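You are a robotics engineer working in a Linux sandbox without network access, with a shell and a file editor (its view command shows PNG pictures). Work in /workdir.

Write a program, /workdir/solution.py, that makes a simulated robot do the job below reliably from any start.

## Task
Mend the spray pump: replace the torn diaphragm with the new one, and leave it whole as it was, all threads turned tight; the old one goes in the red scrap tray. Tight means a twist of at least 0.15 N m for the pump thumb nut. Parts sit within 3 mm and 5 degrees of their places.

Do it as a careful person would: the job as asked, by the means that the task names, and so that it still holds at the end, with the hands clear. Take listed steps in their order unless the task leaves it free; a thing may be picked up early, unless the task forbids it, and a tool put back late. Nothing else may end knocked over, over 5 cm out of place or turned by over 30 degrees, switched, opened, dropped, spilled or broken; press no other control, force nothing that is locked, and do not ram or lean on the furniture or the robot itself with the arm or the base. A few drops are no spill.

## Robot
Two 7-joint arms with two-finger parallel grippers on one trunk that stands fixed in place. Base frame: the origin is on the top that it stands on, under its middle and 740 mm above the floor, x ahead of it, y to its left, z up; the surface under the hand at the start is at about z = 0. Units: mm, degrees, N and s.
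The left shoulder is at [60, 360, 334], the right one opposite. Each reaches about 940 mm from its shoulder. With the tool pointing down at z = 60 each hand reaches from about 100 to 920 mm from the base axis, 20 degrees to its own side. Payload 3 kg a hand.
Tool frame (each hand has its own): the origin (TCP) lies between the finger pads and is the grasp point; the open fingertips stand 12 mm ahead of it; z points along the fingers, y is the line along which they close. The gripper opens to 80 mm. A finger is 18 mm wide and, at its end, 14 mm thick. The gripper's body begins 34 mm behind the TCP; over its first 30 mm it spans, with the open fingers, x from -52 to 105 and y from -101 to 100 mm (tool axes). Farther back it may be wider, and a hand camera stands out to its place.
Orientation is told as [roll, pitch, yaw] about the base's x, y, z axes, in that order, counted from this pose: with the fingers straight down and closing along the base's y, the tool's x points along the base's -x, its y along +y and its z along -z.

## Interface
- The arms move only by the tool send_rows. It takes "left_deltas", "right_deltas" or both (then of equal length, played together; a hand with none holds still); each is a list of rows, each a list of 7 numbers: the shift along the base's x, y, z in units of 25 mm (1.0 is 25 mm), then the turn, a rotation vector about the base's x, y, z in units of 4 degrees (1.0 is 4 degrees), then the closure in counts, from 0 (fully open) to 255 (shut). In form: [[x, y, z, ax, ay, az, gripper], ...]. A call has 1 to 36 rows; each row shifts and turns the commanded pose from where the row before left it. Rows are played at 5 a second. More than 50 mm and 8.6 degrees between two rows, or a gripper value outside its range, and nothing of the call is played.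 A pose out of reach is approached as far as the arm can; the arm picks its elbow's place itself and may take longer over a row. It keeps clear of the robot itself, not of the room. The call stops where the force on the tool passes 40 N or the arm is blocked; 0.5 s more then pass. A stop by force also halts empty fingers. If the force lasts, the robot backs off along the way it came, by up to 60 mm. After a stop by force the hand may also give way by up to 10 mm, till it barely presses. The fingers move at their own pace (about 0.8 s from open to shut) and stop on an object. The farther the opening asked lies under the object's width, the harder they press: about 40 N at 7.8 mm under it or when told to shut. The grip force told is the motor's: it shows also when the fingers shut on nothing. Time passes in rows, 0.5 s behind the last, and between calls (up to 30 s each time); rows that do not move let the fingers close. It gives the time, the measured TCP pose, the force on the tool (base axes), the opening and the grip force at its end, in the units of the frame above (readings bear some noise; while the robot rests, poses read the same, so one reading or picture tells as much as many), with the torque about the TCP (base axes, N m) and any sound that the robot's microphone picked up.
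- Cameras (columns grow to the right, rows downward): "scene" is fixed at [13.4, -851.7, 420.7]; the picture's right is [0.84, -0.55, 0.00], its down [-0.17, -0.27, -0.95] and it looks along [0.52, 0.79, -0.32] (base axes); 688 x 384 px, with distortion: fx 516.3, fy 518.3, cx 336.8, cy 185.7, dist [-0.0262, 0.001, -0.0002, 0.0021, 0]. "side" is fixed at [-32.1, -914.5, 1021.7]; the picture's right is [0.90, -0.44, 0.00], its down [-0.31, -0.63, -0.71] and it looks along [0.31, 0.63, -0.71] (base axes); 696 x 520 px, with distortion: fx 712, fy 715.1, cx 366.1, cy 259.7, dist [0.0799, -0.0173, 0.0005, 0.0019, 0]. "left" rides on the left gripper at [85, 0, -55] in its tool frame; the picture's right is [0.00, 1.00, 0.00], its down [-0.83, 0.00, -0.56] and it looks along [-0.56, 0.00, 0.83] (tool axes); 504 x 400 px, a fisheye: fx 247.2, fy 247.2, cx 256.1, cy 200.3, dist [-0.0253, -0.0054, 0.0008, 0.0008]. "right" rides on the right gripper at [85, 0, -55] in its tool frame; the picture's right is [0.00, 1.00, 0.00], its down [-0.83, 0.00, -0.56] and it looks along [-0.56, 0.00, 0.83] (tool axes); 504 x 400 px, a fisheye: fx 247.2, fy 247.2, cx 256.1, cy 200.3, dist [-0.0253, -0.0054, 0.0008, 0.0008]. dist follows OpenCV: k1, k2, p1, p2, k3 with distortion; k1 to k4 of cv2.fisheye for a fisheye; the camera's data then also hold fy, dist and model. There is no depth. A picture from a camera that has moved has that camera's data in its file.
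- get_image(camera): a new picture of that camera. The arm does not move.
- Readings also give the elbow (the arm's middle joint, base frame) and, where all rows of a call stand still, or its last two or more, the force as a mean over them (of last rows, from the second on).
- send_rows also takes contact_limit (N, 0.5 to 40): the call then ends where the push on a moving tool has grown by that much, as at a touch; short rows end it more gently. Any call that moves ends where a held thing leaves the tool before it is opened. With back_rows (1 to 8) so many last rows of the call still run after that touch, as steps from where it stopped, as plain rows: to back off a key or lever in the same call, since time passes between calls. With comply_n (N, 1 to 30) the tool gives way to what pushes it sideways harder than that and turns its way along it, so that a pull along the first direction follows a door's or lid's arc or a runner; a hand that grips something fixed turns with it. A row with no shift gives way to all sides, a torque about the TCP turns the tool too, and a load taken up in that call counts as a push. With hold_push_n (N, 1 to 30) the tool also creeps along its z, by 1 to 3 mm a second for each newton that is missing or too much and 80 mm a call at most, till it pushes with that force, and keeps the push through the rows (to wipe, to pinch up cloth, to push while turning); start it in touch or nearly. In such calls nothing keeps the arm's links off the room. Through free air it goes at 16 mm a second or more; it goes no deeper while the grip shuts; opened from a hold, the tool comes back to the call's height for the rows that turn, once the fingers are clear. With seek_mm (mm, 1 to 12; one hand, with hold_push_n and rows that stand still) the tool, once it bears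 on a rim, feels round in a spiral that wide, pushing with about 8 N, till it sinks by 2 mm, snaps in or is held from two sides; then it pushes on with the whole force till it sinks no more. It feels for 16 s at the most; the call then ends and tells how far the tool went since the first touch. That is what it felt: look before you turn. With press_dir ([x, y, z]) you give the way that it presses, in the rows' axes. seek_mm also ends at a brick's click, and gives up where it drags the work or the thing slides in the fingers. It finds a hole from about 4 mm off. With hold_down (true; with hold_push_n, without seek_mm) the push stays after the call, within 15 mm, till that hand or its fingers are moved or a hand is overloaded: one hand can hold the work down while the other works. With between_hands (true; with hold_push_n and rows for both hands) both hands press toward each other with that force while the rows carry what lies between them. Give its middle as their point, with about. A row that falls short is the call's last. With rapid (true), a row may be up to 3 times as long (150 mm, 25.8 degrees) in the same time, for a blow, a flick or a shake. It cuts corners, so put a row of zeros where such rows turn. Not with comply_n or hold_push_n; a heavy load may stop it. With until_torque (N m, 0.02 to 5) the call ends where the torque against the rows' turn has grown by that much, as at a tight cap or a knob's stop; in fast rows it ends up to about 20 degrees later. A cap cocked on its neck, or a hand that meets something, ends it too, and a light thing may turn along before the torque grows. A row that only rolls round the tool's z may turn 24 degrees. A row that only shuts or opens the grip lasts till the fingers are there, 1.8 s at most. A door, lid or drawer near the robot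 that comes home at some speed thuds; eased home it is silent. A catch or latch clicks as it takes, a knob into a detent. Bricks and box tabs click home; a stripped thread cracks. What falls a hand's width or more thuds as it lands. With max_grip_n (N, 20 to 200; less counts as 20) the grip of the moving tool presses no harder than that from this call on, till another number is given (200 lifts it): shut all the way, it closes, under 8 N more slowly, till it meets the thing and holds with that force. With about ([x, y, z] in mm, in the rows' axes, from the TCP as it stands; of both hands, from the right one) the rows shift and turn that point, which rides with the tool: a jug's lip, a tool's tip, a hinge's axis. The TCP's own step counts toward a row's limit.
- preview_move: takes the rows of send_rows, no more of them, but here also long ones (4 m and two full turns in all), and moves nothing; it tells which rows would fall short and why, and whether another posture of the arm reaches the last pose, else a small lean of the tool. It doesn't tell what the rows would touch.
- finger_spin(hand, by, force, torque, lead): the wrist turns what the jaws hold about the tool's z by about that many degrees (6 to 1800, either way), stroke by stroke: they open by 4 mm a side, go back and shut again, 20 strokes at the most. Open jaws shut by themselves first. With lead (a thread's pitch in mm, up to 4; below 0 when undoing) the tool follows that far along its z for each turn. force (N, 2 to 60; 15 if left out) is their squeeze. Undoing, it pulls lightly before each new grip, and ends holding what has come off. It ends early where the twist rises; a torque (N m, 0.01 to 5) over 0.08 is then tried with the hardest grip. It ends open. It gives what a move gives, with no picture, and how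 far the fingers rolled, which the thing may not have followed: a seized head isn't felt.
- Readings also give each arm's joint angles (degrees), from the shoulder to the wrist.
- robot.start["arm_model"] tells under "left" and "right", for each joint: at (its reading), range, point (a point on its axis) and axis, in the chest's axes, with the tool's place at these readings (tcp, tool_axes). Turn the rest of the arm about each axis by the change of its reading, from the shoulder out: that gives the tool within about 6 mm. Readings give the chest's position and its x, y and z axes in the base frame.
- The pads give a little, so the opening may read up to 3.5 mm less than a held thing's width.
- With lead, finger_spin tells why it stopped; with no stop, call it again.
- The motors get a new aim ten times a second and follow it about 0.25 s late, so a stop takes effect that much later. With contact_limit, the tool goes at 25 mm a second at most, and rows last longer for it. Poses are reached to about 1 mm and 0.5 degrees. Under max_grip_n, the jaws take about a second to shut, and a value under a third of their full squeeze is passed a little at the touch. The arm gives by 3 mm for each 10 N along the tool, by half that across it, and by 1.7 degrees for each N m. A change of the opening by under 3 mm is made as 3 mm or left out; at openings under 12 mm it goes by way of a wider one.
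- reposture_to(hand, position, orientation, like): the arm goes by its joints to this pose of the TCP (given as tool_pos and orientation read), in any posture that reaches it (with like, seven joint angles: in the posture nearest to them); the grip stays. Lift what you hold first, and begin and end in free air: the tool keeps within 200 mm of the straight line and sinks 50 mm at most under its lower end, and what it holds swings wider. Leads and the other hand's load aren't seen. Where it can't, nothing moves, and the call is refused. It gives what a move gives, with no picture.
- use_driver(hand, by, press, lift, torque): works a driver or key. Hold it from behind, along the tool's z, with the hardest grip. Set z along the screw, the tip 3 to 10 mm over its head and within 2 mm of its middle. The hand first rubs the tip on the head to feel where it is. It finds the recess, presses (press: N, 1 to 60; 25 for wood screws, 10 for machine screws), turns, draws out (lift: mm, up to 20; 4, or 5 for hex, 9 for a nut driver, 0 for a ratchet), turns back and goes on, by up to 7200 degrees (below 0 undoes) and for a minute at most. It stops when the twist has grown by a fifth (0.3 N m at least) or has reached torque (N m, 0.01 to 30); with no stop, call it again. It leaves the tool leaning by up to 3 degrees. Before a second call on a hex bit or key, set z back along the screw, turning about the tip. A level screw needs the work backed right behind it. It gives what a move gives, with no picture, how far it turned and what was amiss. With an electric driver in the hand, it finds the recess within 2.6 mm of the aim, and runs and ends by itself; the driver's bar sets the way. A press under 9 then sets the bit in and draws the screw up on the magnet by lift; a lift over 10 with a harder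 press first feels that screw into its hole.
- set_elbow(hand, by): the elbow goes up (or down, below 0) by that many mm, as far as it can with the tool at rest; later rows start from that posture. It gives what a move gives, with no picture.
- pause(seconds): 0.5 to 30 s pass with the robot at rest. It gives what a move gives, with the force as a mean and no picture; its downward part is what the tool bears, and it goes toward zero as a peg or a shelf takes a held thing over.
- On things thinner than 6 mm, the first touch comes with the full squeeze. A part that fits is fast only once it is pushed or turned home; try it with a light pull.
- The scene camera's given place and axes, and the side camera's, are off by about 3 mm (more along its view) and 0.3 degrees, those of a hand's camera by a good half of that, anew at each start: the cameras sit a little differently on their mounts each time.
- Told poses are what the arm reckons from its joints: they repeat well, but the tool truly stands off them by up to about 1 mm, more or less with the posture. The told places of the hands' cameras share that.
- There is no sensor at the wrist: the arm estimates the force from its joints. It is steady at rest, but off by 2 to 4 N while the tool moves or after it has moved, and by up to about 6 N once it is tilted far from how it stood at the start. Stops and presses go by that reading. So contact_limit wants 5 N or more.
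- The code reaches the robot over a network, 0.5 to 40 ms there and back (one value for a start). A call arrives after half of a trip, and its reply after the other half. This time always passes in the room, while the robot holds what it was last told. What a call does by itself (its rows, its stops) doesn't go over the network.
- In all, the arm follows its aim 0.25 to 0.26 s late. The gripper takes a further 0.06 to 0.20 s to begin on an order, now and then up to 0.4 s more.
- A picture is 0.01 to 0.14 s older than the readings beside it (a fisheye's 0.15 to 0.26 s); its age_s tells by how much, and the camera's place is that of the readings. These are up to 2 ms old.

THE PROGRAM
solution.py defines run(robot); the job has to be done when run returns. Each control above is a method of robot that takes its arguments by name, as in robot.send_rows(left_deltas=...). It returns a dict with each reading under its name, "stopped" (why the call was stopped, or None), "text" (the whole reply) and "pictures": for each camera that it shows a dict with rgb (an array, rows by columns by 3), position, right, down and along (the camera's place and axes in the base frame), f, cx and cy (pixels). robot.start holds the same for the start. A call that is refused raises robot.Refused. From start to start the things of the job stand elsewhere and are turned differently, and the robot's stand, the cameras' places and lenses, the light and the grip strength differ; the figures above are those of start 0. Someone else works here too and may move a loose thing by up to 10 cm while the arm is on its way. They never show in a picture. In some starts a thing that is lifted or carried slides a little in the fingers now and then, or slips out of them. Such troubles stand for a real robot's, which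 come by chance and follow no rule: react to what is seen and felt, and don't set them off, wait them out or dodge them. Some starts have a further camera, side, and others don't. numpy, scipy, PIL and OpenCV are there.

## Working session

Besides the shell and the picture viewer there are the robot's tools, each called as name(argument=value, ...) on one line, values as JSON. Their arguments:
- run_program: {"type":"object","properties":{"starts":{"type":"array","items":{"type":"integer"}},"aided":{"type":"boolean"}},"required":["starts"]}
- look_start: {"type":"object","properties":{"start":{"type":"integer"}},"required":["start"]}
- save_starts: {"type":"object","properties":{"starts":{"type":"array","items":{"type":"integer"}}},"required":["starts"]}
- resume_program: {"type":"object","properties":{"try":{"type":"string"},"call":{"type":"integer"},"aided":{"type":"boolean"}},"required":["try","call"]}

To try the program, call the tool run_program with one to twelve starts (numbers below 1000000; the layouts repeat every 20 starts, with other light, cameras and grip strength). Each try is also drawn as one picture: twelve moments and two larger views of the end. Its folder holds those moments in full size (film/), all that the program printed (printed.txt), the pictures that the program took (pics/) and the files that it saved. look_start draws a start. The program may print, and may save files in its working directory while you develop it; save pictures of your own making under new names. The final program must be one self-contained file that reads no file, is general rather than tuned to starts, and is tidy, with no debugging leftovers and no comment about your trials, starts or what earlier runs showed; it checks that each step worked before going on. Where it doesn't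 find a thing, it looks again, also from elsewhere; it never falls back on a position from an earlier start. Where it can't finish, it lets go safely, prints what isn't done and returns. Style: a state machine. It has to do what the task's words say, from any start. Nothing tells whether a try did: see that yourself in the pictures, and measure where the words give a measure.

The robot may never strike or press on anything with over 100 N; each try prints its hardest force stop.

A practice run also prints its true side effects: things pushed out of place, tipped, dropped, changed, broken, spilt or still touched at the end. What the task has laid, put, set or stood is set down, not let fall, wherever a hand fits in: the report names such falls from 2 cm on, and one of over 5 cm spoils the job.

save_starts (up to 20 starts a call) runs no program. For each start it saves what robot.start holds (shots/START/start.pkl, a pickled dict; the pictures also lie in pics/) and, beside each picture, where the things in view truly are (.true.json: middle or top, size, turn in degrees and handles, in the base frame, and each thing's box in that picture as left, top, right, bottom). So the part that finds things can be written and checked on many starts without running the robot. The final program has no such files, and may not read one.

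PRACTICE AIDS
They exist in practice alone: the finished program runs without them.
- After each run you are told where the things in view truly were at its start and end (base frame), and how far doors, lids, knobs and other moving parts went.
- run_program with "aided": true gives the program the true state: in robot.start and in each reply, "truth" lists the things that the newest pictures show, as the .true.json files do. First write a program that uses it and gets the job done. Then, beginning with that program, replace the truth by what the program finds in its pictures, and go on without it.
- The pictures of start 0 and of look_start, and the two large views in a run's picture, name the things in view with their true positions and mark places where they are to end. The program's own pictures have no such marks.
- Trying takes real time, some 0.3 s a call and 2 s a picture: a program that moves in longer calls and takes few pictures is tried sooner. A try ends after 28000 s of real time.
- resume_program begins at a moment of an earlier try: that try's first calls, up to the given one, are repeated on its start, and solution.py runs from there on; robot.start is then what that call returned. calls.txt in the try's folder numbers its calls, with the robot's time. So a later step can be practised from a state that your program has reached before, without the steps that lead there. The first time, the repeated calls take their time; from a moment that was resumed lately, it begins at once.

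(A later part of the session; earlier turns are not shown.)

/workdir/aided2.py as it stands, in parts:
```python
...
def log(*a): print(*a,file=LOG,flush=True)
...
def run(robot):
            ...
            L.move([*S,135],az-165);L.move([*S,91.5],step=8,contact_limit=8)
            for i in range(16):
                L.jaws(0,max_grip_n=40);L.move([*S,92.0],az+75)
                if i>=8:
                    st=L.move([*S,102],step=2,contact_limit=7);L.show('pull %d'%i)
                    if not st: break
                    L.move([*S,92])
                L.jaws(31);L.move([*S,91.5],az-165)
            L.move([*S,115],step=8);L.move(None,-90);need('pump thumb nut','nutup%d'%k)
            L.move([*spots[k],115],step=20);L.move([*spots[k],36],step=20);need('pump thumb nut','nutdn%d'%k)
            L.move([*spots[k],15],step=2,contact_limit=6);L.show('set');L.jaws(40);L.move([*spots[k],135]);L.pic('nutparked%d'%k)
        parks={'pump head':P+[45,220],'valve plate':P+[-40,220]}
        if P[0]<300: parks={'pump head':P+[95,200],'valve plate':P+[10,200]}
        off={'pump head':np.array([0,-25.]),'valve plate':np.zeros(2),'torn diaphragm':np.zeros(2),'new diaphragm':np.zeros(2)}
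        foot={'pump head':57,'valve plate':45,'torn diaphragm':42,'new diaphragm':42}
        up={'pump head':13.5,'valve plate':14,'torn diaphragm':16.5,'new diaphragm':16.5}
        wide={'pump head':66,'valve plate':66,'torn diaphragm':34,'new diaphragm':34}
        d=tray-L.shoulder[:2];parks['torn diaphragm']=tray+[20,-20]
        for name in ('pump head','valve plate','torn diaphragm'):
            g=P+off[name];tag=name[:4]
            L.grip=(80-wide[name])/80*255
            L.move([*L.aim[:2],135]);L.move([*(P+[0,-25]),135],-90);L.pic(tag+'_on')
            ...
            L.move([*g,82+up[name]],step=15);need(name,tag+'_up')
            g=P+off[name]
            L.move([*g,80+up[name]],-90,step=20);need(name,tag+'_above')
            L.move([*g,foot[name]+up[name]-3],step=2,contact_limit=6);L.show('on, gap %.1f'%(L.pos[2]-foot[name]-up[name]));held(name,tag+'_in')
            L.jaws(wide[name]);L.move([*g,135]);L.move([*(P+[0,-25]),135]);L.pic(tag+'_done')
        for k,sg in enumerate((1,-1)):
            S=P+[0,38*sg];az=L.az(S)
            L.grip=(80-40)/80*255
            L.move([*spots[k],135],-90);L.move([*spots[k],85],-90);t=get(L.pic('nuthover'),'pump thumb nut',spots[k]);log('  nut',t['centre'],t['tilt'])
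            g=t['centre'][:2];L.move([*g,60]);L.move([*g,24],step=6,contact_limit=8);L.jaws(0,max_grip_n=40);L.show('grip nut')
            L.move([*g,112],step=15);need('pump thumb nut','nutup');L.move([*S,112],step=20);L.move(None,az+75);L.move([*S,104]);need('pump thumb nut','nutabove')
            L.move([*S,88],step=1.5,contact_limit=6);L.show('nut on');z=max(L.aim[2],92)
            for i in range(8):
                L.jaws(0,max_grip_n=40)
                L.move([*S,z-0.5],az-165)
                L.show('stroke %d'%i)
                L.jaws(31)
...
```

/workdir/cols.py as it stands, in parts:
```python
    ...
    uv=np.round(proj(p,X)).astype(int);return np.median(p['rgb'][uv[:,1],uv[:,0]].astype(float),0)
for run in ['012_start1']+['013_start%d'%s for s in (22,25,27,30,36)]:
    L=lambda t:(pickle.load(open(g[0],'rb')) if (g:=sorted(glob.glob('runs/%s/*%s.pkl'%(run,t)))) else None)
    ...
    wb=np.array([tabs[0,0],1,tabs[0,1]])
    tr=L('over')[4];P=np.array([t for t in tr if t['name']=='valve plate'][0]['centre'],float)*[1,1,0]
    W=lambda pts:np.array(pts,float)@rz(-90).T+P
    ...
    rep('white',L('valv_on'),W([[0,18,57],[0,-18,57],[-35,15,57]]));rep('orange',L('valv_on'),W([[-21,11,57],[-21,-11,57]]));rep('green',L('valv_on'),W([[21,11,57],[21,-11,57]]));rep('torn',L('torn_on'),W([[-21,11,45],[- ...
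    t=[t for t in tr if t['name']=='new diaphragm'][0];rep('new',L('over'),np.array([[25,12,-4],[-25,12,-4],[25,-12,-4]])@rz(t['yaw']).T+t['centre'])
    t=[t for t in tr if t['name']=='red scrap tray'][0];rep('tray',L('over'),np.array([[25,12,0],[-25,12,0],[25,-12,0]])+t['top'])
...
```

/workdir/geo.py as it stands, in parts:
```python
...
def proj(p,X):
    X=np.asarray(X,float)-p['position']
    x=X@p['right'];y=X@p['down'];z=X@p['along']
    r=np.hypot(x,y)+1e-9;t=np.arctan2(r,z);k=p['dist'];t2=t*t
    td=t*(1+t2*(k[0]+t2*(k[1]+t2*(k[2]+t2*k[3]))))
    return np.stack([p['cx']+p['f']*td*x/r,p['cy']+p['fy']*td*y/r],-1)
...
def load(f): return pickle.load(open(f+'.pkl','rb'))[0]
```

```bash
mkdir -p /workdir/src && cd /workdir/src && cat > a_geometry.py <<'E'
"""Mend the spray pump: take it apart, swap the diaphragm, put it together and tighten its nuts.

Units are mm, degrees, N and s. A pose is a 4 x 4 matrix in the base frame. A part's own frame has
its origin under its middle, x along the pump's arrow and z up.
"""
from functools import cached_property

import cv2
import numpy as np
from scipy.optimize import least_squares
from scipy.spatial.transform import Rotation

UP = np.array([0.0, 0.0, 1.0])


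# ---------------------------------------------------------------------------- poses

def turn(rotvec):
    return Rotation.from_rotvec(rotvec, degrees=True).as_matrix()


def pose(place=(0, 0, 0), rotation=np.eye(3)):
    result = np.eye(4)
    result[:3, :3], result[:3, 3] = rotation, place
    return result


def level(x, y, z=0.0, yaw=0.0):
    return pose((x, y, z), turn(UP * yaw))


def apply(frame, points):
    return np.asarray(points, float) @ frame[:3, :3].T + frame[:3, 3]


def inverse(frame):
    return pose(-frame[:3, :3].T @ frame[:3, 3], frame[:3, :3].T)


def shifted(frame, shift):
    return pose(frame[:3, 3] + shift, frame[:3, :3])


def nudged(frame, six, pivot=(0, 0, 0)):
    """The pose shifted by six[:3] and turned by six[3:] about pivot, all in its own axes."""
    rotation = turn(six[3:])
    return frame @ pose(six[:3] + pivot - rotation @ pivot, rotation)


def unit(vectors):
    return vectors / np.maximum(np.linalg.norm(vectors, axis=-1, keepdims=True), 1e-9)


def wrap(angle, half=180.0):
    return (angle + half) % (2 * half) - half


def heading(vector):
    return np.degrees(np.arctan2(vector[1], vector[0]))


def angle_between(a, b):
    return np.degrees(np.arctan2(np.linalg.norm(np.cross(a, b)), np.dot(a, b)))


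def tilt(frame):
    return angle_between(frame[:3, 2], UP)


def swing(start, end):
    """The rotation vector of the shortest turn from one direction to another."""
    return unit(np.cross(start, end)) * angle_between(start, end)


def gap(a, b):
    """The distance between two poses as seen from above."""
    return np.linalg.norm(a[:2, 3] - b[:2, 3])


# ---------------------------------------------------------------------------- shapes

def circle(radius, x=0.0, y=0.0, sides=20):
    angles = np.arange(sides) * 2 * np.pi / sides
    return np.c_[x + radius * np.cos(angles), y + radius * np.sin(angles)]


def rectangle(x0, x1, y0, y1):
    return np.array([[x0, y0], [x1, y0], [x1, y1], [x0, y1]], float)


def rounded(length, width, radius, steps=4):
    """A rectangle with round corners; with one step they are cut straight."""
    corners = []
    for k, (sx, sy) in enumerate(((1, 1), (-1, 1), (-1, -1), (1, -1))):
        angles = (k + np.arange(steps + 1) / steps) * np.pi / 2
        corners.append(np.c_[sx * (length / 2 - radius) + radius * np.cos(angles),
                             sy * (width / 2 - radius) + radius * np.sin(angles)])
    return np.vstack(corners)


class Prism:
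    """A convex outline raised from low to high. Without height it is a mark on a face that looks up (or down)."""

    def __init__(self, colour, outline, low, high=None, frame=np.eye(4), facing=1, sharp=True):
        self.colour, self.outline, self.frame = colour, np.asarray(outline, float), frame
        self.low, self.high = low, low if high is None else high
        self.solid, self.facing, self.sharp = high is not None, facing, sharp
        sides = np.roll(self.outline, -1, 0) - self.outline
        self.lengths = np.linalg.norm(sides, axis=1)
        self.along = np.c_[unit(sides), np.zeros(len(sides))]
        self.outward = np.cross(self.along, UP)
        self.offsets = (self.outward[:, :2] * self.outline).sum(1)

    def moved(self, frame):
        return Prism(self.colour, self.outline, self.low, self.high if self.solid else None,
                     frame @ self.frame, self.facing, self.sharp)

    @cached_property
    def planes(self):
        normals = np.vstack([self.outward, UP, -UP]) @ self.frame[:3, :3].T
        return normals, np.r_[self.offsets, self.high, -self.low] + normals @ self.frame[:3, 3]

    def corners(self):
        return apply(self.frame, [(x, y, z) for x, y in self.outline for z in (self.low, self.high)])

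    def distance(self, points):
        normals, offsets = self.planes
        return (points @ normals.T - offsets).max(-1)

    def blocks(self, points, rays):
        """Whether it stands between each point and that point plus its ray."""
        normals, offsets = self.planes
        room, rate = offsets - 0.15 - points @ normals.T, rays @ normals.T
        reach = room / np.where(np.abs(rate) < 1e-9, 1e-9, rate)
        enter = np.where(rate <= -1e-9, reach, 0).max(-1)
        leave = np.where(rate > -1e-9, reach, 1).min(-1)
        return np.maximum(enter, 0) < np.minimum(leave, 1)

    def rim(self, step):
        """Evenly spaced points of the outline, and the side that each lies on."""
        ends = np.cumsum(self.lengths)
        count = max(12, round(ends[-1] / step))
        way = (np.arange(count) + 0.5) * ends[-1] / count
        side = np.searchsorted(ends, way)
        return self.outline[side] + self.along[side, :2] * (way - ends[side] + self.lengths[side])[:, None], side

    def levels(self, step):
        count = max(1, round((self.high - self.low) / step))
        return self.low + (np.arange(count) + 0.5) * (self.high - self.low) / count

    def skin(self, step):
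        """Rows of point, normal and area that cover its faces."""
        low, high = self.outline.min(0), self.outline.max(0)
        counts = np.maximum(3, np.round((high - low) / step)).astype(int)
        cell = (high - low) / counts
        grid = low + (np.indices(counts).reshape(2, -1).T + 0.5) * cell
        grid = grid[(grid @ self.outward[:, :2].T <= self.offsets).all(1)]
        faces = ((self.high, 1), (self.low, -1)) if self.solid else ((self.low, self.facing),)
        rows = [(*xy, z, 0, 0, way, cell.prod()) for z, way in faces for xy in grid]
        if self.solid:
            points, side = self.rim(step)
            levels = self.levels(step)
            area = self.lengths.sum() * (self.high - self.low) / len(points) / len(levels)
            rows += [(*xy, z, *self.outward[k], area) for z in levels for xy, k in zip(points, side)]
        rows = np.array(rows)
        return np.c_[apply(self.frame, rows[:, :3]), rows[:, 3:6] @ self.frame[:3, :3].T, rows[:, 6]]

    def edges(self, step):
        """Rows of point, tangent and the normals of the two faces that meet there."""
        points, side = self.rim(step)
        faces = ((self.high, 1), (self.low, -1)) if self.solid else ((self.low, self.facing),)
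        rows = [((*xy, z), self.along[k], UP * way, self.outward[k])
                for z, way in faces for xy, k in zip(points, side)]
        if self.solid:
            rows += [((*xy, z), UP, self.outward[k - 1], self.outward[k])
                     for z in self.levels(step) for k, xy in enumerate(self.outline)]
        rows = np.array(rows) @ self.frame[:3, :3].T
        rows[:, 0] += self.frame[:3, 3]
        return rows


def directions(count):
    """Directions spread evenly over the sphere."""
    z = 1 - (2 * np.arange(count) + 1) / count
    angles = np.arange(count) * np.pi * (3 - np.sqrt(5))
    return np.c_[np.sqrt(1 - z * z) * np.cos(angles), np.sqrt(1 - z * z) * np.sin(angles), z]


SIGHTS = directions(150)


class Shape:
    """A thing made of prisms; step is the spacing of the points that stand for its faces."""

    def __init__(self, prisms, step=6.0):
        self.prisms, self.step = list(prisms), step
        self.solids = [prism for prism in self.prisms if prism.solid]
        self.corners = np.vstack([prism.corners() for prism in self.solids])
        self.middle = (self.corners.min(0) + self.corners.max(0)) / 2
        self.radius = np.linalg.norm(self.corners - self.middle, axis=1).max()

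    def at(self, frame):
        return [prism.moved(frame) for prism in self.prisms]

    def distance(self, points):
        return np.min([prism.distance(points) for prism in self.solids], 0)

    def hides(self, points, rays):
        return np.any([prism.blocks(points, rays) for prism in self.solids], 0)

    @cached_property
    def skin(self):
        """Surface points, their colours, and the area that each shows toward every one of SIGHTS."""
        marks = [prism for prism in self.prisms if not prism.solid]
        rows, colours = [], []
        for prism in self.prisms:
            own = prism.skin(self.step)
            keep = self.distance(own[:, :3] + 0.3 * own[:, 3:6]) > 0
            for mark in marks if prism.solid else ():
                keep &= mark.distance(own[:, :3]) > 0.01
            rows.append(own[keep])
            colours += [prism.colour] * keep.sum()
        rows = np.vstack(rows)
        points = rows[:, :3]
        shown = np.maximum(SIGHTS @ rows[:, 3:6].T, 0) * rows[:, 6]
        for areas, sight in zip(shown, SIGHTS):
            areas[self.hides(points, np.broadcast_to(sight * 1000, points.shape))] = 0
        return points, np.array(colours), shown.astype(np.float32)

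    @cached_property
    def edges(self):
        """Edge points as in Prism.edges, their colours, and whether each belongs to a mark."""
        parts = [(prism, prism.edges(min(self.step / 2, 2.5))) for prism in self.prisms if prism.sharp]
        return (np.vstack([rows for _, rows in parts]),
                np.concatenate([[prism.colour] * len(rows) for prism, rows in parts]),
                np.concatenate([[not prism.solid] * len(rows) for prism, rows in parts]))
E
cat > b_shapes.py <<'E'


# ---------------------------------------------------------------------------- the things of the job

D = dict(L=98, W=54, C=13.5, hole=3.0, nr=10.8, sr=6.0, nz=17.0, nh=27.0, bore=2.65, bl=44, bw=46, br=7, bz=18.5,
         a0=-7, a1=9, aw=8, az=20, nu=10.5, nzz=13, nrr=3.5, nv=40, du=21, dv=11, dr=6.5, cr=9, kr=7.5, kz=13,
         pl=120, pw=90, pr=6, pz=5, bu=52, bv=37, mr=17, mz=23, mv=85, fz=6, su=38, st=73, disc=20, bh=8, brr=4)
SIDEWAYS = pose(rotation=turn((-90, 0, 0)))


def make(D):
    PLATE = rounded(D['L'], D['W'], D['C'], 1)

    def holes(top):
        return [Prism("hole", circle(D['hole'], u), z, facing=way) for u in (-D['su'], D['su']) for z, way in ((top, 1), (0, -1))]

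    def diaphragm(colour):
        return Shape([Prism(colour, PLATE, 0, 3), Prism("metal", circle(D['kr']), 3, D['kz'])] + holes(3))
    NUT = Shape([Prism("red", circle(D['sr']), 0, D['nz']), Prism("red", circle(D['nr'], sides=24), D['nz'], D['nh']),
                 Prism("hole", circle(D['bore']), D['nh']), Prism("hole", circle(D['bore']), 0, facing=-1)], step=3)
    HEAD = Shape([Prism("black", PLATE, 0, D['fz']), Prism("black", rounded(D['bl'], D['bw'], D['br']), D['fz'], D['bz']),
                  Prism("red", [(D['a0'], -D['aw']), (D['a1'], 0), (D['a0'], D['aw'])], D['az'])]
                 + [Prism("black", circle(D['nrr'], u, -D['nzz'], 12), 20, D['nv'], SIDEWAYS) for u in (-D['nu'], D['nu'])] + holes(D['fz']))
    VALVE = Shape([Prism("white", PLATE, 0, 12), Prism("hole", circle(D['cr']), 12), Prism("hole", circle(D['cr']), 0, facing=-1)]
                  + [Prism(colour, circle(D['dr'], u, v), 12) for colour, u in (("orange", -D['du']), ("green", D['du'])) for v in (-D['dv'], D['dv'])]
                  + holes(12))
    PUMP = Shape([Prism("slate", rounded(D['pl'], D['pw'], D['pr']), 0, D['pz']), Prism("metal", PLATE, D['pz'], 42),
                  Prism("black", circle(D['mr'], 0, -D['mz']), 27, D['mv'], SIDEWAYS)]
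                 + [Prism("metal", circle(2.5, u, 0, 8), 42, D['st'], sharp=False) for u in (-D['su'], D['su'])]
                 + [Prism("metal", circle(D['brr'], u, v, 6), D['pz'], D['bh'], sharp=False) for u in (-D['bu'], D['bu']) for v in (-D['bv'], D['bv'])], step=8)
    return dict(nut=NUT, head=HEAD, valve=VALVE, new=diaphragm("blue"), torn=diaphragm("brown"), pump=PUMP)
E
cat > c_vision.py <<'E'


# ---------------------------------------------------------------------------- seeing

def ramp(values, low, high):
    return np.clip((values - low) / (high - low), 0, 1)


def finger_prisms(opening):
    """Both fingers with their links, in the tool frame."""
    outlines = ([(0, -5), (15, -5), (14, 12.5), (0, 12.5)], 9), ([(7, -5), (24, -36), (50, -36), (16, -5)], 11)
    prisms = []
    for side in (1, -1):
        frame = pose((0, side * opening / 2, 0), np.array([[0, side, 0], [0, 0, 1], [side, 0, 0]]).T)
        prisms += [Prism("black", outline, -half, half, frame) for outline, half in outlines]
    return prisms


class View:
    """One picture of a hand camera, with the tool's pose and opening at that moment."""

    def __init__(self, picture, tool, opening, balance=None, mount=np.zeros(6)):
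        self.lens = picture
        self.tool, self.fingers = tool, Shape(finger_prisms(opening))
        self.told = pose(picture["position"], Rotation.from_matrix(
            np.c_[picture["right"], picture["down"], picture["along"]]).as_matrix())
        self.camera = nudged(self.told, mount)
        self.height, self.width = picture["rgb"].shape[:2]
        raw = picture["rgb"].astype(np.float32)
        if balance is None:
            ratios = np.median((raw / (raw[..., 1:2] + 0.01))[self.open_field & (raw[..., 1] > 40)], 0)
            balance = 1 / ratios
        self.balance = balance
        self.rgb = raw * balance.astype(np.float32)

    @property
    def eye(self):
        return self.camera[:3, 3]

    def pixels(self, local):
        """Where points given in the camera's axes appear."""
        lens, k = self.lens, self.lens["dist"]
        across = np.hypot(local[..., 0], local[..., 1]) + 1e-9
        angle = np.arctan2(across, local[..., 2])
        square = np.minimum(angle * angle, 2.5)
        scale = angle * (1 + square * (k[0] + square * (k[1] + square * (k[2] + square * k[3])))) / across
        return np.stack([lens["cx"] + lens["f"] * scale * local[..., 0],
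                         lens["cy"] + lens["fy"] * scale * local[..., 1]], -1)

    def project(self, points):
        return self.pixels(apply(inverse(self.camera), points))

    def rays(self, pixels):
        """The directions, in the base frame, in which these pixels look."""
        lens, k = self.lens, self.lens["dist"]
        flat = (np.asarray(pixels, float) - (lens["cx"], lens["cy"])) / (lens["f"], lens["fy"])
        bent = angle = np.linalg.norm(flat, axis=-1, keepdims=True)
        for _ in range(5):
            square = angle * angle
            angle = bent / (1 + square * (k[0] + square * (k[1] + square * (k[2] + square * k[3]))))
        return np.concatenate([unit(flat) * np.sin(angle), np.cos(angle)], -1) @ self.camera[:3, :3].T

    def ground(self, pixels, z=0.0):
        """Where these pixels look at the level z."""
        rays = self.rays(pixels)
        return self.eye + rays * (z - self.eye[2]) / np.minimum(rays[..., 2:], -1e-3)

    def outline_mask(self, prisms):
        """The pixels that these prisms cover."""
        mask = np.zeros((self.height, self.width), np.uint8)
        for prism in prisms:
            points = self.project(prism.edges(8)[:, 0])
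            cv2.fillConvexPoly(mask, cv2.convexHull(np.clip(points, -2000, 2000).round().astype(np.int32)), 1)
        return mask > 0

    @cached_property
    def grid(self):
        return np.indices((self.width, self.height)).T

    @cached_property
    def field(self):
        """The pixels inside the lens's circle that the gripper's body leaves free."""
        rays = self.rays(self.grid) @ self.tool[:3, :3]
        inside = np.linalg.norm(self.grid - (self.lens["cx"], self.lens["cy"]), axis=-1) < 0.48 * self.width
        inside[[0, -1]] = inside[:, [0, -1]] = False
        return inside & (rays[..., 2] > -0.37 * rays[..., 0])

    @cached_property
    def open_field(self):
        return self.field & ~self.outline_mask(self.fingers.at(self.tool))

    @cached_property
    def features(self):
        """Red and blue against green, and the brightness against the table's, all as logarithms."""
        logs = np.log(cv2.GaussianBlur(self.rgb, (0, 0), 0.7) + 5)
        red, blue, light = logs[..., 0] - logs[..., 1], logs[..., 2] - logs[..., 1], logs.mean(-1)
        x, y = np.moveaxis(self.grid / (self.width, self.height) - 0.5, -1, 0)
        terms = np.stack([np.ones_like(x), x, y, x * x, x * y, y * y], -1)
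        grey = self.open_field & (np.hypot(red, blue) < 0.07) & (self.grid % 4 == 0).all(-1)
        samples, weights = light[grey], np.zeros(6)
        weights[0] = np.median(samples) if len(samples) else np.median(light)
        for width in (0.35, 0.25, 0.18, 0.18):
            near = terms[grey][np.abs(samples - terms[grey] @ weights) < width]
            misfit = samples[np.abs(samples - terms[grey] @ weights) < width] - near @ weights
            weights += np.linalg.solve(near.T @ near + np.eye(6), near.T @ misfit)
        return red, blue, light - (terms @ weights).astype(np.float32)

    @cached_property
    def colours(self):
        """For each colour of the things, how well every pixel matches it, from 0 to 1."""
        red, blue, light = self.features
        strength, hue = np.hypot(red, blue), np.degrees(np.arctan2(blue, red))

        def tint(centre, width, low, high):
            return ramp(np.abs(wrap(hue - centre)), width + 5, width - 5) * ramp(strength, low, high)
        grey = ramp(strength, 0.22, 0.12)
        half = np.full_like(light, 0.5)
        return dict(red=tint(-2, 26, 0.25, 0.5), orange=tint(-43, 14, 0.4, 0.6), green=tint(-140, 25, 0.2, 0.4),
                    brown=tint(-62, 22, 0.12, 0.22) * ramp(strength, 0.8, 0.6), blue=tint(158, 22, 0.25, 0.4),
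                    slate=tint(155, 35, 0.05, 0.12) * ramp(strength, 0.5, 0.35),
                    black=grey * ramp(light, -0.35, -0.65), white=grey * ramp(light, -0.05, 0.25),
                    paper=ramp(strength, 0.25, 0.15) * ramp(cv2.blur(red - blue, (5, 5)) + 0.2 * light, 0.03, 0.11),
                    metal=half * grey, hole=half)

    @staticmethod
    def sample(image, pixels):
        flat = pixels.reshape(-1, pixels.shape[-2], 2).astype(np.float32)
        values = cv2.remap(image, flat[..., 0], flat[..., 1], cv2.INTER_LINEAR)
        return values.reshape(pixels.shape[:-1] + image.shape[2:])


def edge_matches(shape, frame, view, reach, blockers=()):
    """Where the picture shows the shape's edges: its points, their normals in the picture, the pixels found,
    and how many points were looked for."""
    rows, colours, is_mark = shape.edges
    sight = apply(inverse(frame), view.eye) - rows[:, 0]
    facing = np.einsum("nkj,nj->nk", rows[:, 2:], unit(sight))
    keep = np.where(is_mark, facing[:, 0] > 0.25, facing[:, 0] * facing[:, 1] < 0)
    rows, colours, is_mark, sight = rows[keep], colours[keep], is_mark[keep], sight[keep]
    outward = np.where(is_mark[:, None], rows[:, 3], rows[:, 2] + rows[:, 3])
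    beside = rows[:, 0] + 0.8 * outward
    keep = ~shape.hides(rows[:, 0], sight)
    keep &= is_mark | ~(shape.hides(beside, sight) | shape.hides(beside, -sight) & (colours == "black"))
    points = apply(frame, rows[:, 0])
    for other, place in (*blockers, (view.fingers, view.tool)):
        local = apply(inverse(place), points)
        keep &= ~other.hides(local, apply(inverse(place), view.eye) - local)
    pixels = view.project(points)
    keep &= view.sample(view.field.astype(np.float32), pixels[None])[0] > 0.99 if len(points) else False
    rows, colours, outward, pixels = rows[keep], colours[keep], outward[keep], pixels[keep]
    if not len(rows):
        return np.zeros((0, 3)), np.zeros((0, 2)), np.zeros((0, 2)), 0
    along = unit(view.project(apply(frame, rows[:, 0] + 0.1 * rows[:, 1])) - pixels)
    normals = np.c_[along[:, 1], -along[:, 0]]
    normals *= np.sign(((view.project(apply(frame, rows[:, 0] + 0.1 * outward)) - pixels) * normals).sum(1))[:, None]

    steps = np.arange(-reach - 2, reach + 2.1, 0.5)
    lines = pixels[:, None] + steps[:, None] * normals[:, None]
    profile = np.mean([view.sample(view.rgb, lines + side * along[:, None]) for side in (-1, 0, 1)], 0)
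    change = profile[:, 6:-2] - profile[:, 2:-6]
    slope = np.linalg.norm(profile[:, 5:-3] - profile[:, 3:-5] + change / 2, axis=-1)
    likely = np.ones_like(slope)
    for colour in set(colours):
        own = colours == colour
        if colour in ("black", "hole"):
            likely[own] = np.where(change[own].sum(-1) > 0, 1, 0.3)
        elif colour == "white":
            likely[own] = np.where(change[own].sum(-1) < 0, 1, 0.5)
        elif colour != "metal":
            match = view.sample(view.colours[colour], lines[own])
            likely[own] = np.clip(match[:, :-8] - match[:, 8:], 0.02, 1)
    steps = steps[4:-4]
    peak = np.zeros_like(slope, bool)
    peak[:, 1:-1] = (slope[:, 1:-1] > slope[:, :-2]) & (slope[:, 1:-1] >= slope[:, 2:])
    merit = peak * np.sqrt(slope) * likely * np.exp(-0.5 * (steps / (0.7 * reach)) ** 2)
    best, each = merit.argmax(1).clip(1, len(steps) - 2), np.arange(len(rows))
    before, at, after = (slope[each, best + k] for k in (-1, 0, 1))
    offsets = steps[best] + 0.25 * (before - after) / np.minimum(before - 2 * at + after, -1e-6)
    found = (merit[each, best] > 0) & (at * likely[each, best] > 8)
    return rows[found, 0], normals[found], (pixels + offsets[:, None] * normals)[found], len(rows)
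E
cat > dev.py <<'E'
import glob,pickle,os,sys
H=os.path.dirname(os.path.abspath(__file__))
for f in sorted(glob.glob(H+'/[a-y]_*.py')): exec(compile(open(f).read(),f,'exec'))
np.set_printoptions(precision=2,suppress=True,linewidth=200)
def loadv(f,balance=None,mount=np.zeros(6)):
    p,pos,R,op,tr=pickle.load(open(f,'rb'));v=View(p,pose(pos,R),op,balance,mount);v.truth=tr;v.name=os.path.basename(f)[:-4];return v
def tags(run,t): return sorted(glob.glob('/workdir/runs/%s/*%s.pkl'%(run,t)))
def draw(v,items,scale=3,box=None,reach=4,blockers=()):
    im=(255*(np.clip(v.rgb,0,255)/255)**0.6).astype(np.uint8)[...,::-1]
    im=cv2.resize(im,None,fx=scale,fy=scale,interpolation=cv2.INTER_CUBIC);al=[]
    for sh,T in items:
        pts,n,px,k=edge_matches(sh,T,v,reach,[b for b in items if b[0] is not sh or b[1] is not T]+list(blockers))
        for a in px: cv2.circle(im,tuple(np.round((a+.5)*scale-.5).astype(int)),1,(255,0,255),-1)
        for a in v.project(apply(T,pts)): cv2.circle(im,tuple(np.round((a+.5)*scale-.5).astype(int)),1,(0,255,0),-1)
        al.append(v.project(apply(T,sh.corners)))
    if box is None:
        al=np.vstack(al);box=[*np.maximum(al.min(0)-12,0),*(al.max(0)+12)]
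    x0,y0,x1,y1=[int(b*scale) for b in box];im=im[y0:y1,x0:x1].copy()
    if im.size==0: im=np.zeros((20,20,3),np.uint8)
    cv2.putText(im,v.name,(3,14),0,0.5,(0,255,255));return im
def sheet(ims,nc,out='/workdir/v/m.png'):
    rows=[]
    for i in range(0,len(ims),nc):
        r=ims[i:i+nc];h=max(a.shape[0] for a in r);rows.append(np.hstack([cv2.copyMakeBorder(a,0,h-a.shape[0],0,2,0) for a in r]))
    w=max(r.shape[1] for r in rows);cv2.imwrite(out,np.vstack([cv2.copyMakeBorder(r,0,2,0,w-r.shape[1],0) for r in rows]))
E
cat > t1.py <<'E'
from dev import *
S=make(D);run='013_start25'
o=loadv(tags(run,'over')[0]);P=level(330,-100,0,-90)
asm=[(S['pump'],P),(S['torn'],P@level(0,0,42)),(S['valve'],P@level(0,0,45)),(S['head'],P@level(0,0,57)),(S['nut'],P@level(38,0,63)),(S['nut'],P@level(-38,0,63))]
ims=[draw(loadv(tags(run,t)[0],o.balance),asm) for t in ('cal0','cal90','cal180')]
for t in ('over','nutup0','valv_up'):
    v=loadv(tags(run,t)[0],o.balance);im=v.rgb[...,::-1].clip(0,255).astype(np.uint8).copy();im[~v.open_field,1]+=50;ims.append(im)
for t in ('over','valv_parked','pump_up'):
    v=loadv(tags(run,t)[0],o.balance);c=v.colours
    ims.append((255*np.clip(np.dstack([c['blue']+c['white']*.6+c['slate']*.5+.4*c['black'],c['green']+c['white']*.6+c['orange']*.5+c['paper']*.4+.3*c['slate'],c['red']+c['orange']+c['white']*.6+.4*c['black']]),0,1)).astype(np.uint8))
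sheet(ims,3)
E
python3 t1.py
```

```text
(no output)
```

View /workdir/v/m.png

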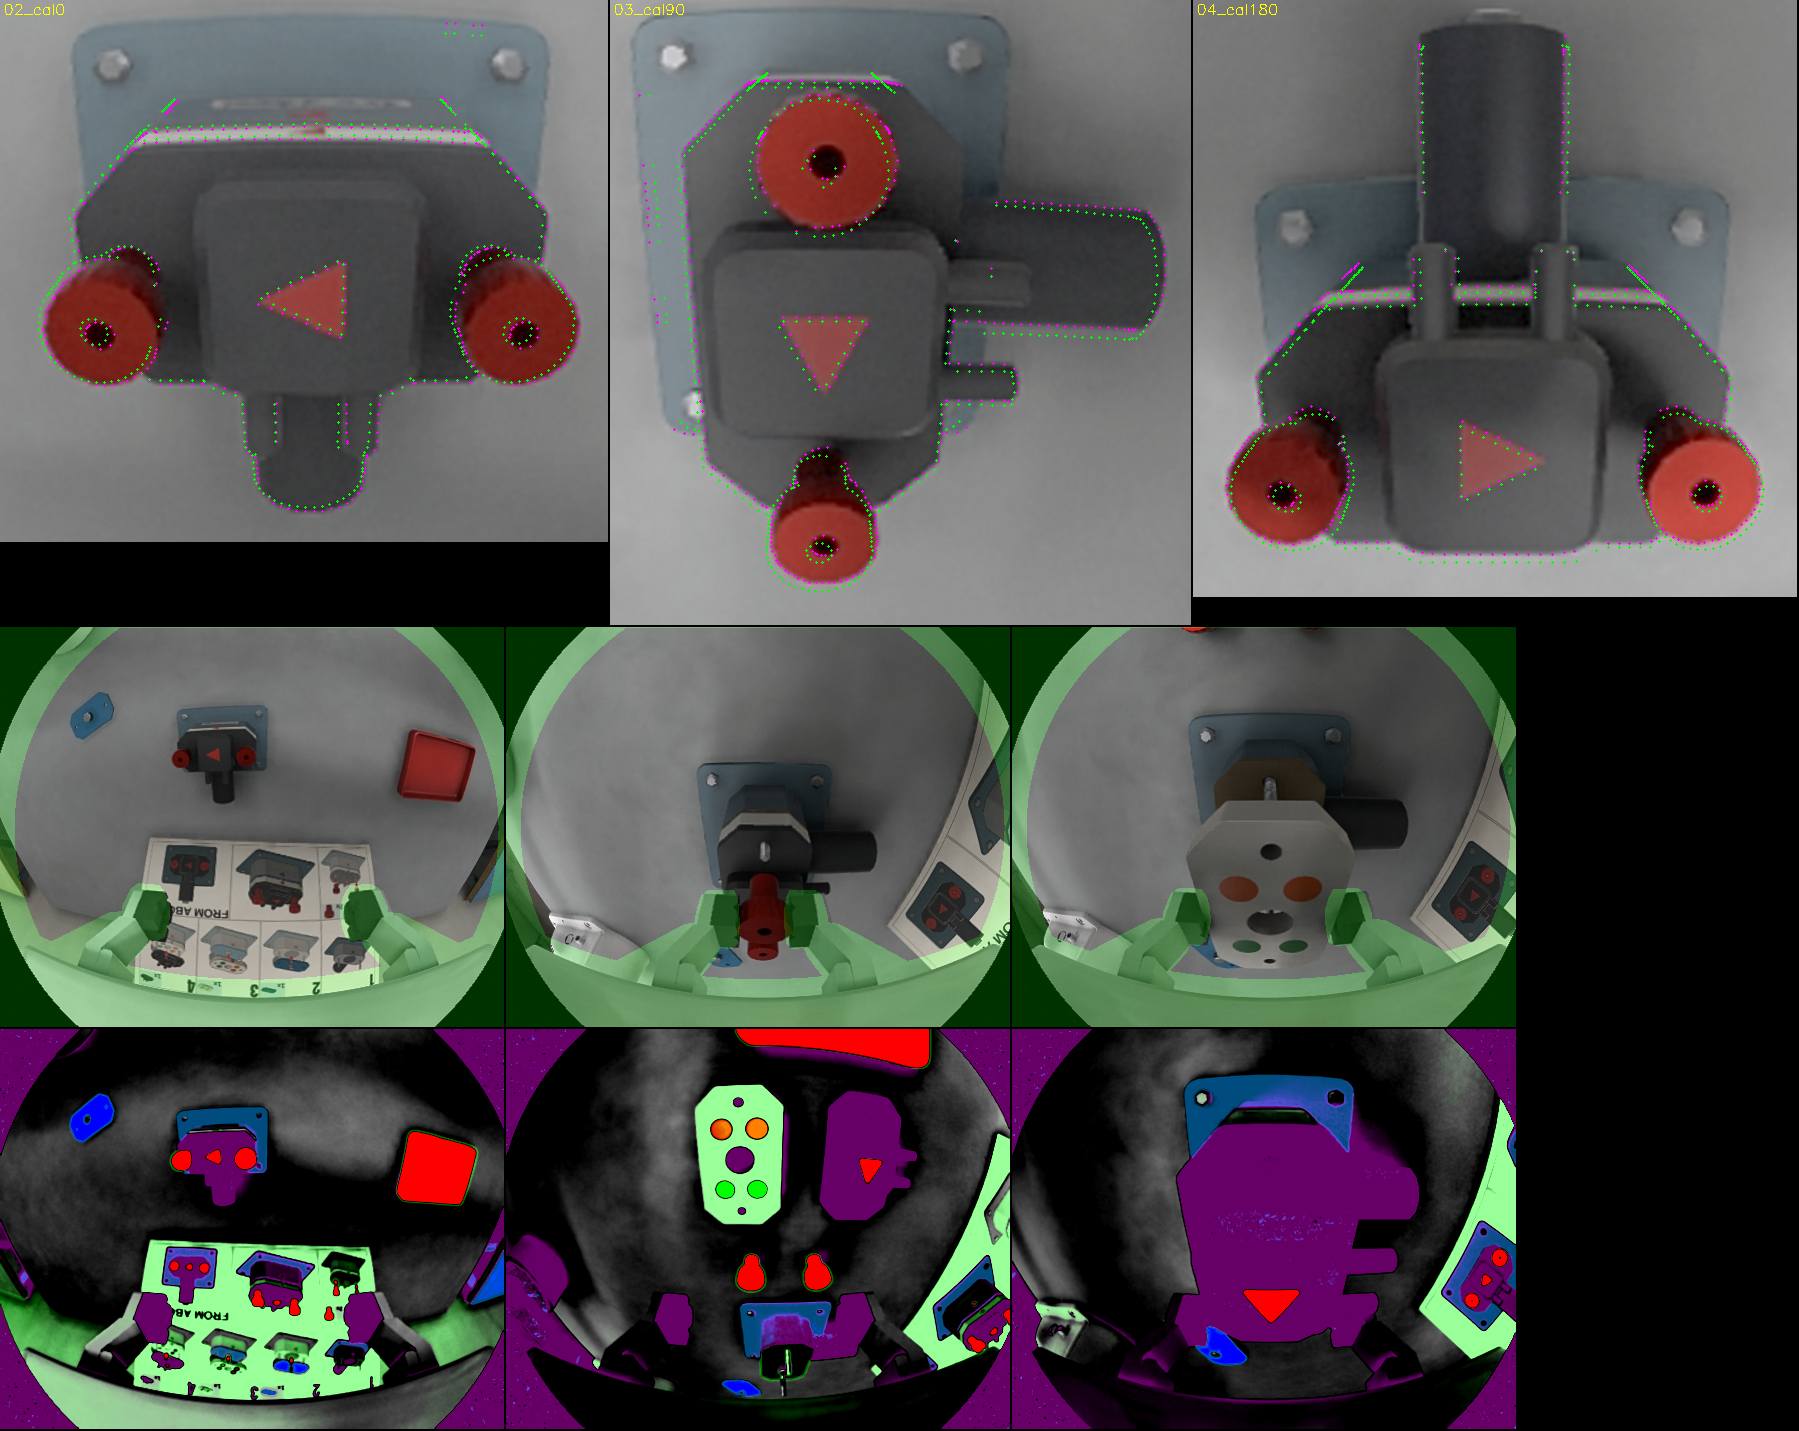

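```bash
cd /workdir/src && cat > dims.py <<'E'
from dev import *
from scipy.sparse import lil_matrix
import json
D.update(pl=130,pw=100)
if os.path.exists('dims.json'): D.update(json.load(open('dims.json')))
runs=['012_start1']+['013_start%d'%s for s in (22,25,27,30,36)]
obs=[];x0=[];sig=[]
def new(vals,s):
    i=len(x0);x0.extend(vals);sig.extend(s);return slice(i,len(x0))
Z=dict(torn=42,new=42,valve=45,head=57);NM=dict(new='new diaphragm',valve='valve plate',head='pump head',nut='pump thumb nut',torn='torn diaphragm')
info=[]
for run in runs:
    o=loadv(tags(run,'over')[0]);c=[t for t in o.truth if t['name']=='valve plate'][0]['centre'];P=level(c[0],c[1],0,-90)
    m=new([0]*6,[2,2,2,.2,.2,.2]);p=new([0]*6,[1,1,1,.15,.15,.15]);info.append((run,m,p))
    for t,parts in (('cal0',4),('cal90',4),('cal180',4),('pump_on',3),('valv_on',2),('torn_on',1),('bare',0)):
        if not tags(run,t): continue
        v=loadv(tags(run,t)[0],o.balance);items=[('pump',P,p,None,np.eye(4))]
        for n in ['torn','valve','head'][:parts]: items.append((n,P,p,new([0]*6,[.02 if parts==4 else .3]*2+[.02,.02,.02,.02 if parts==4 else .3]),level(0,0,Z[n])))
        if parts==4: items+=[('nut',P,p,None,level(u,0,63)) for u in (-38,38)]
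        obs.append((v,m,items))
    for t,n in (('new _hover','new'),('valv_hover','valve'),('pump_hover','head'),('nuthover','nut'),('valv_parked','valve'),('pump_parked','head')):
        for f in tags(run,t)[:1]:
            v=loadv(f,o.balance);k=sorted([q for q in v.truth if q['name']==NM[n]],key=lambda q:np.linalg.norm(q['centre']-v.tool[:3,3]))[0]
            if k['tilt']>2 or (n=='new' and run.endswith('22')): continue
            T=level(*k['centre'][:2],0,k['yaw'])@level(0,-6.5 if n=='head' else 0)
            obs.append((v,m,[(n,T,None,new([0]*6,[1.5,1.5,.6,.15,.15,1]),np.eye(4))]))
keys=[k for k in D if k not in ('L','W','su','nh','az','fz','kz','st','disc','bu','bv','bh','brr','pz')]
ds=new([0]*len(keys),[3]*len(keys));x=np.array(x0,float);sig=np.array(sig,float)
def fr(it,x):
    n,T,p,q,off=it;T=T if p is None else nudged(T,x[p]);T=T@off;return T if q is None else nudged(T,x[q])
for reach in (5,4,3,3,2,2):
    S=make(D);dS={}
    for k in keys:
        S2=make({**D,k:D[k]+1e-4});dS[k]={n:(S2[n].edges[0][:,0]-S[n].edges[0][:,0])/1e-4 if len(S2[n].edges[0])==len(S[n].edges[0]) else 0*S[n].edges[0][:,0] for n in S}
    Js=[];rs=[]
    for v,m,items in obs:
        v.camera=nudged(v.told,x[m])
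        for it in items:
            n=it[0];pts,nr,px,_=edge_matches(S[n],fr(it,x),v,reach,[(S[j[0]],fr(j,x)) for j in items if j is not it])
            if not len(pts): continue
            def res(x,pts=pts): return ((v.pixels(apply(inverse(nudged(v.told,x[m]))@fr(it,x),pts))-px)*nr).sum(1)
            r=res(x);J=np.zeros((len(r),len(x)),np.float32)
            for sl in (m,it[2],it[3]):
                for i in (range(sl.start,sl.stop) if sl else ()):
                    y=x.copy();y[i]+=1e-3;J[:,i]=(res(y)-r)/1e-3
            idx=np.linalg.norm(pts[:,None]-S[n].edges[0][None,:,0],axis=2).argmin(1)
            for i,k in enumerate(keys):
                d=dS[k][n][idx]
                if np.abs(d).max()>0: J[:,ds.start+i]=(res(x,pts+1e-3*d)-r)/1e-3
            Js.append(J);rs.append(r)
    J=np.vstack(Js).astype(float);r=np.concatenate(rs);dx=np.zeros(len(x))
    for _ in range(4):
        w=1/(1+((r+J@dx)/(reach*.25))**2)/4
        dx=np.linalg.solve(J.T@(J*w[:,None])+np.diag(1/sig**2),-J.T@(w*r)-x/sig**2)
    x+=dx
    for i,k in enumerate(keys): D[k]=float(D[k]+x[ds.start+i]);x[ds.start+i]=0
    print(reach,len(r),'median |r|',np.median(np.abs(r+J@dx)).round(3))
print({k:round(D[k],2) for k in keys});json.dump(D,open('dims.json','w'))
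for run,m,p in info: print(run,'mount',x[m],'pump',x[p])
S=make(D);ims=[]
for v,m,items in obs[:13]:
    v.camera=nudged(v.told,x[m]);ims.append(draw(v,[(S[j[0]],fr(j,x)) for j in items],2.5))
sheet(ims[:3]+ims[4:11],5)
E
time python3 dims.py
```

```text
5 17225 median |r| 0.426
4 18314 median |r| 0.363
3 18217 median |r| 0.353
3 18230 median |r| 0.355
2 17793 median |r| 0.342
2 17665 median |r| 0.334
{'C': 13.1, 'hole': 3.14, 'nr': 10.73, 'sr': 6.24, 'nz': 17.9, 'bore': 2.62, 'bl': 45.44, 'bw': 51.05, 'br': 4.77, 'bz': 12.9, 'a0': -6.16, 'a1': 10.43, 'aw': 8.3, 'nu': 11.04, 'nzz': 12.99, 'nrr': 3.7, 'nv': 39.79, 'du': 21.02, 'dv': 11.01, 'dr': 6.72, 'cr': 9.41, 'kr': 7.3, 'pl': 129.56, 'pw': 99.65, 'pr': 8.55, 'mr': 16.55, 'mz': 22.21, 'mv': 87.54}
012_start1 mount [ 0.75 -0.08 -1.35 -0.28  0.05 -0.1 ] pump [-0.26 -1.27 -0.29  0.01  0.09 -0.04]
013_start22 mount [-0.61 -0.08  3.14 -0.19  0.01 -0.01] pump [-0.58  1.48 -0.64  0.1  -0.12  0.01]
013_start25 mount [-0.26 -0.05  0.38 -0.05  0.04  0.02] pump [-0.76  0.98 -0.29  0.02 -0.08 -0.01]
013_start27 mount [-0.13 -0.74 -0.43 -0.21  0.02 -0.2 ] pump [-1.02 -0.53 -0.79 -0.03 -0.13 -0.11]
013_start30 mount [ 0.88  0.04 -2.41 -0.05  0.09  0.16] pump [ 1.58  1.73 -0.46 -0.06  0.1   0.05]
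013_start36 mount [ 1.87  1.53  0.43 -0.18  0.08 -0.01] pump [-0.32 -0.6  -0.1   0.06  0.15 -0.02]
real	0m18.604s
user	0m21.350s
sys	0m1.844s
```

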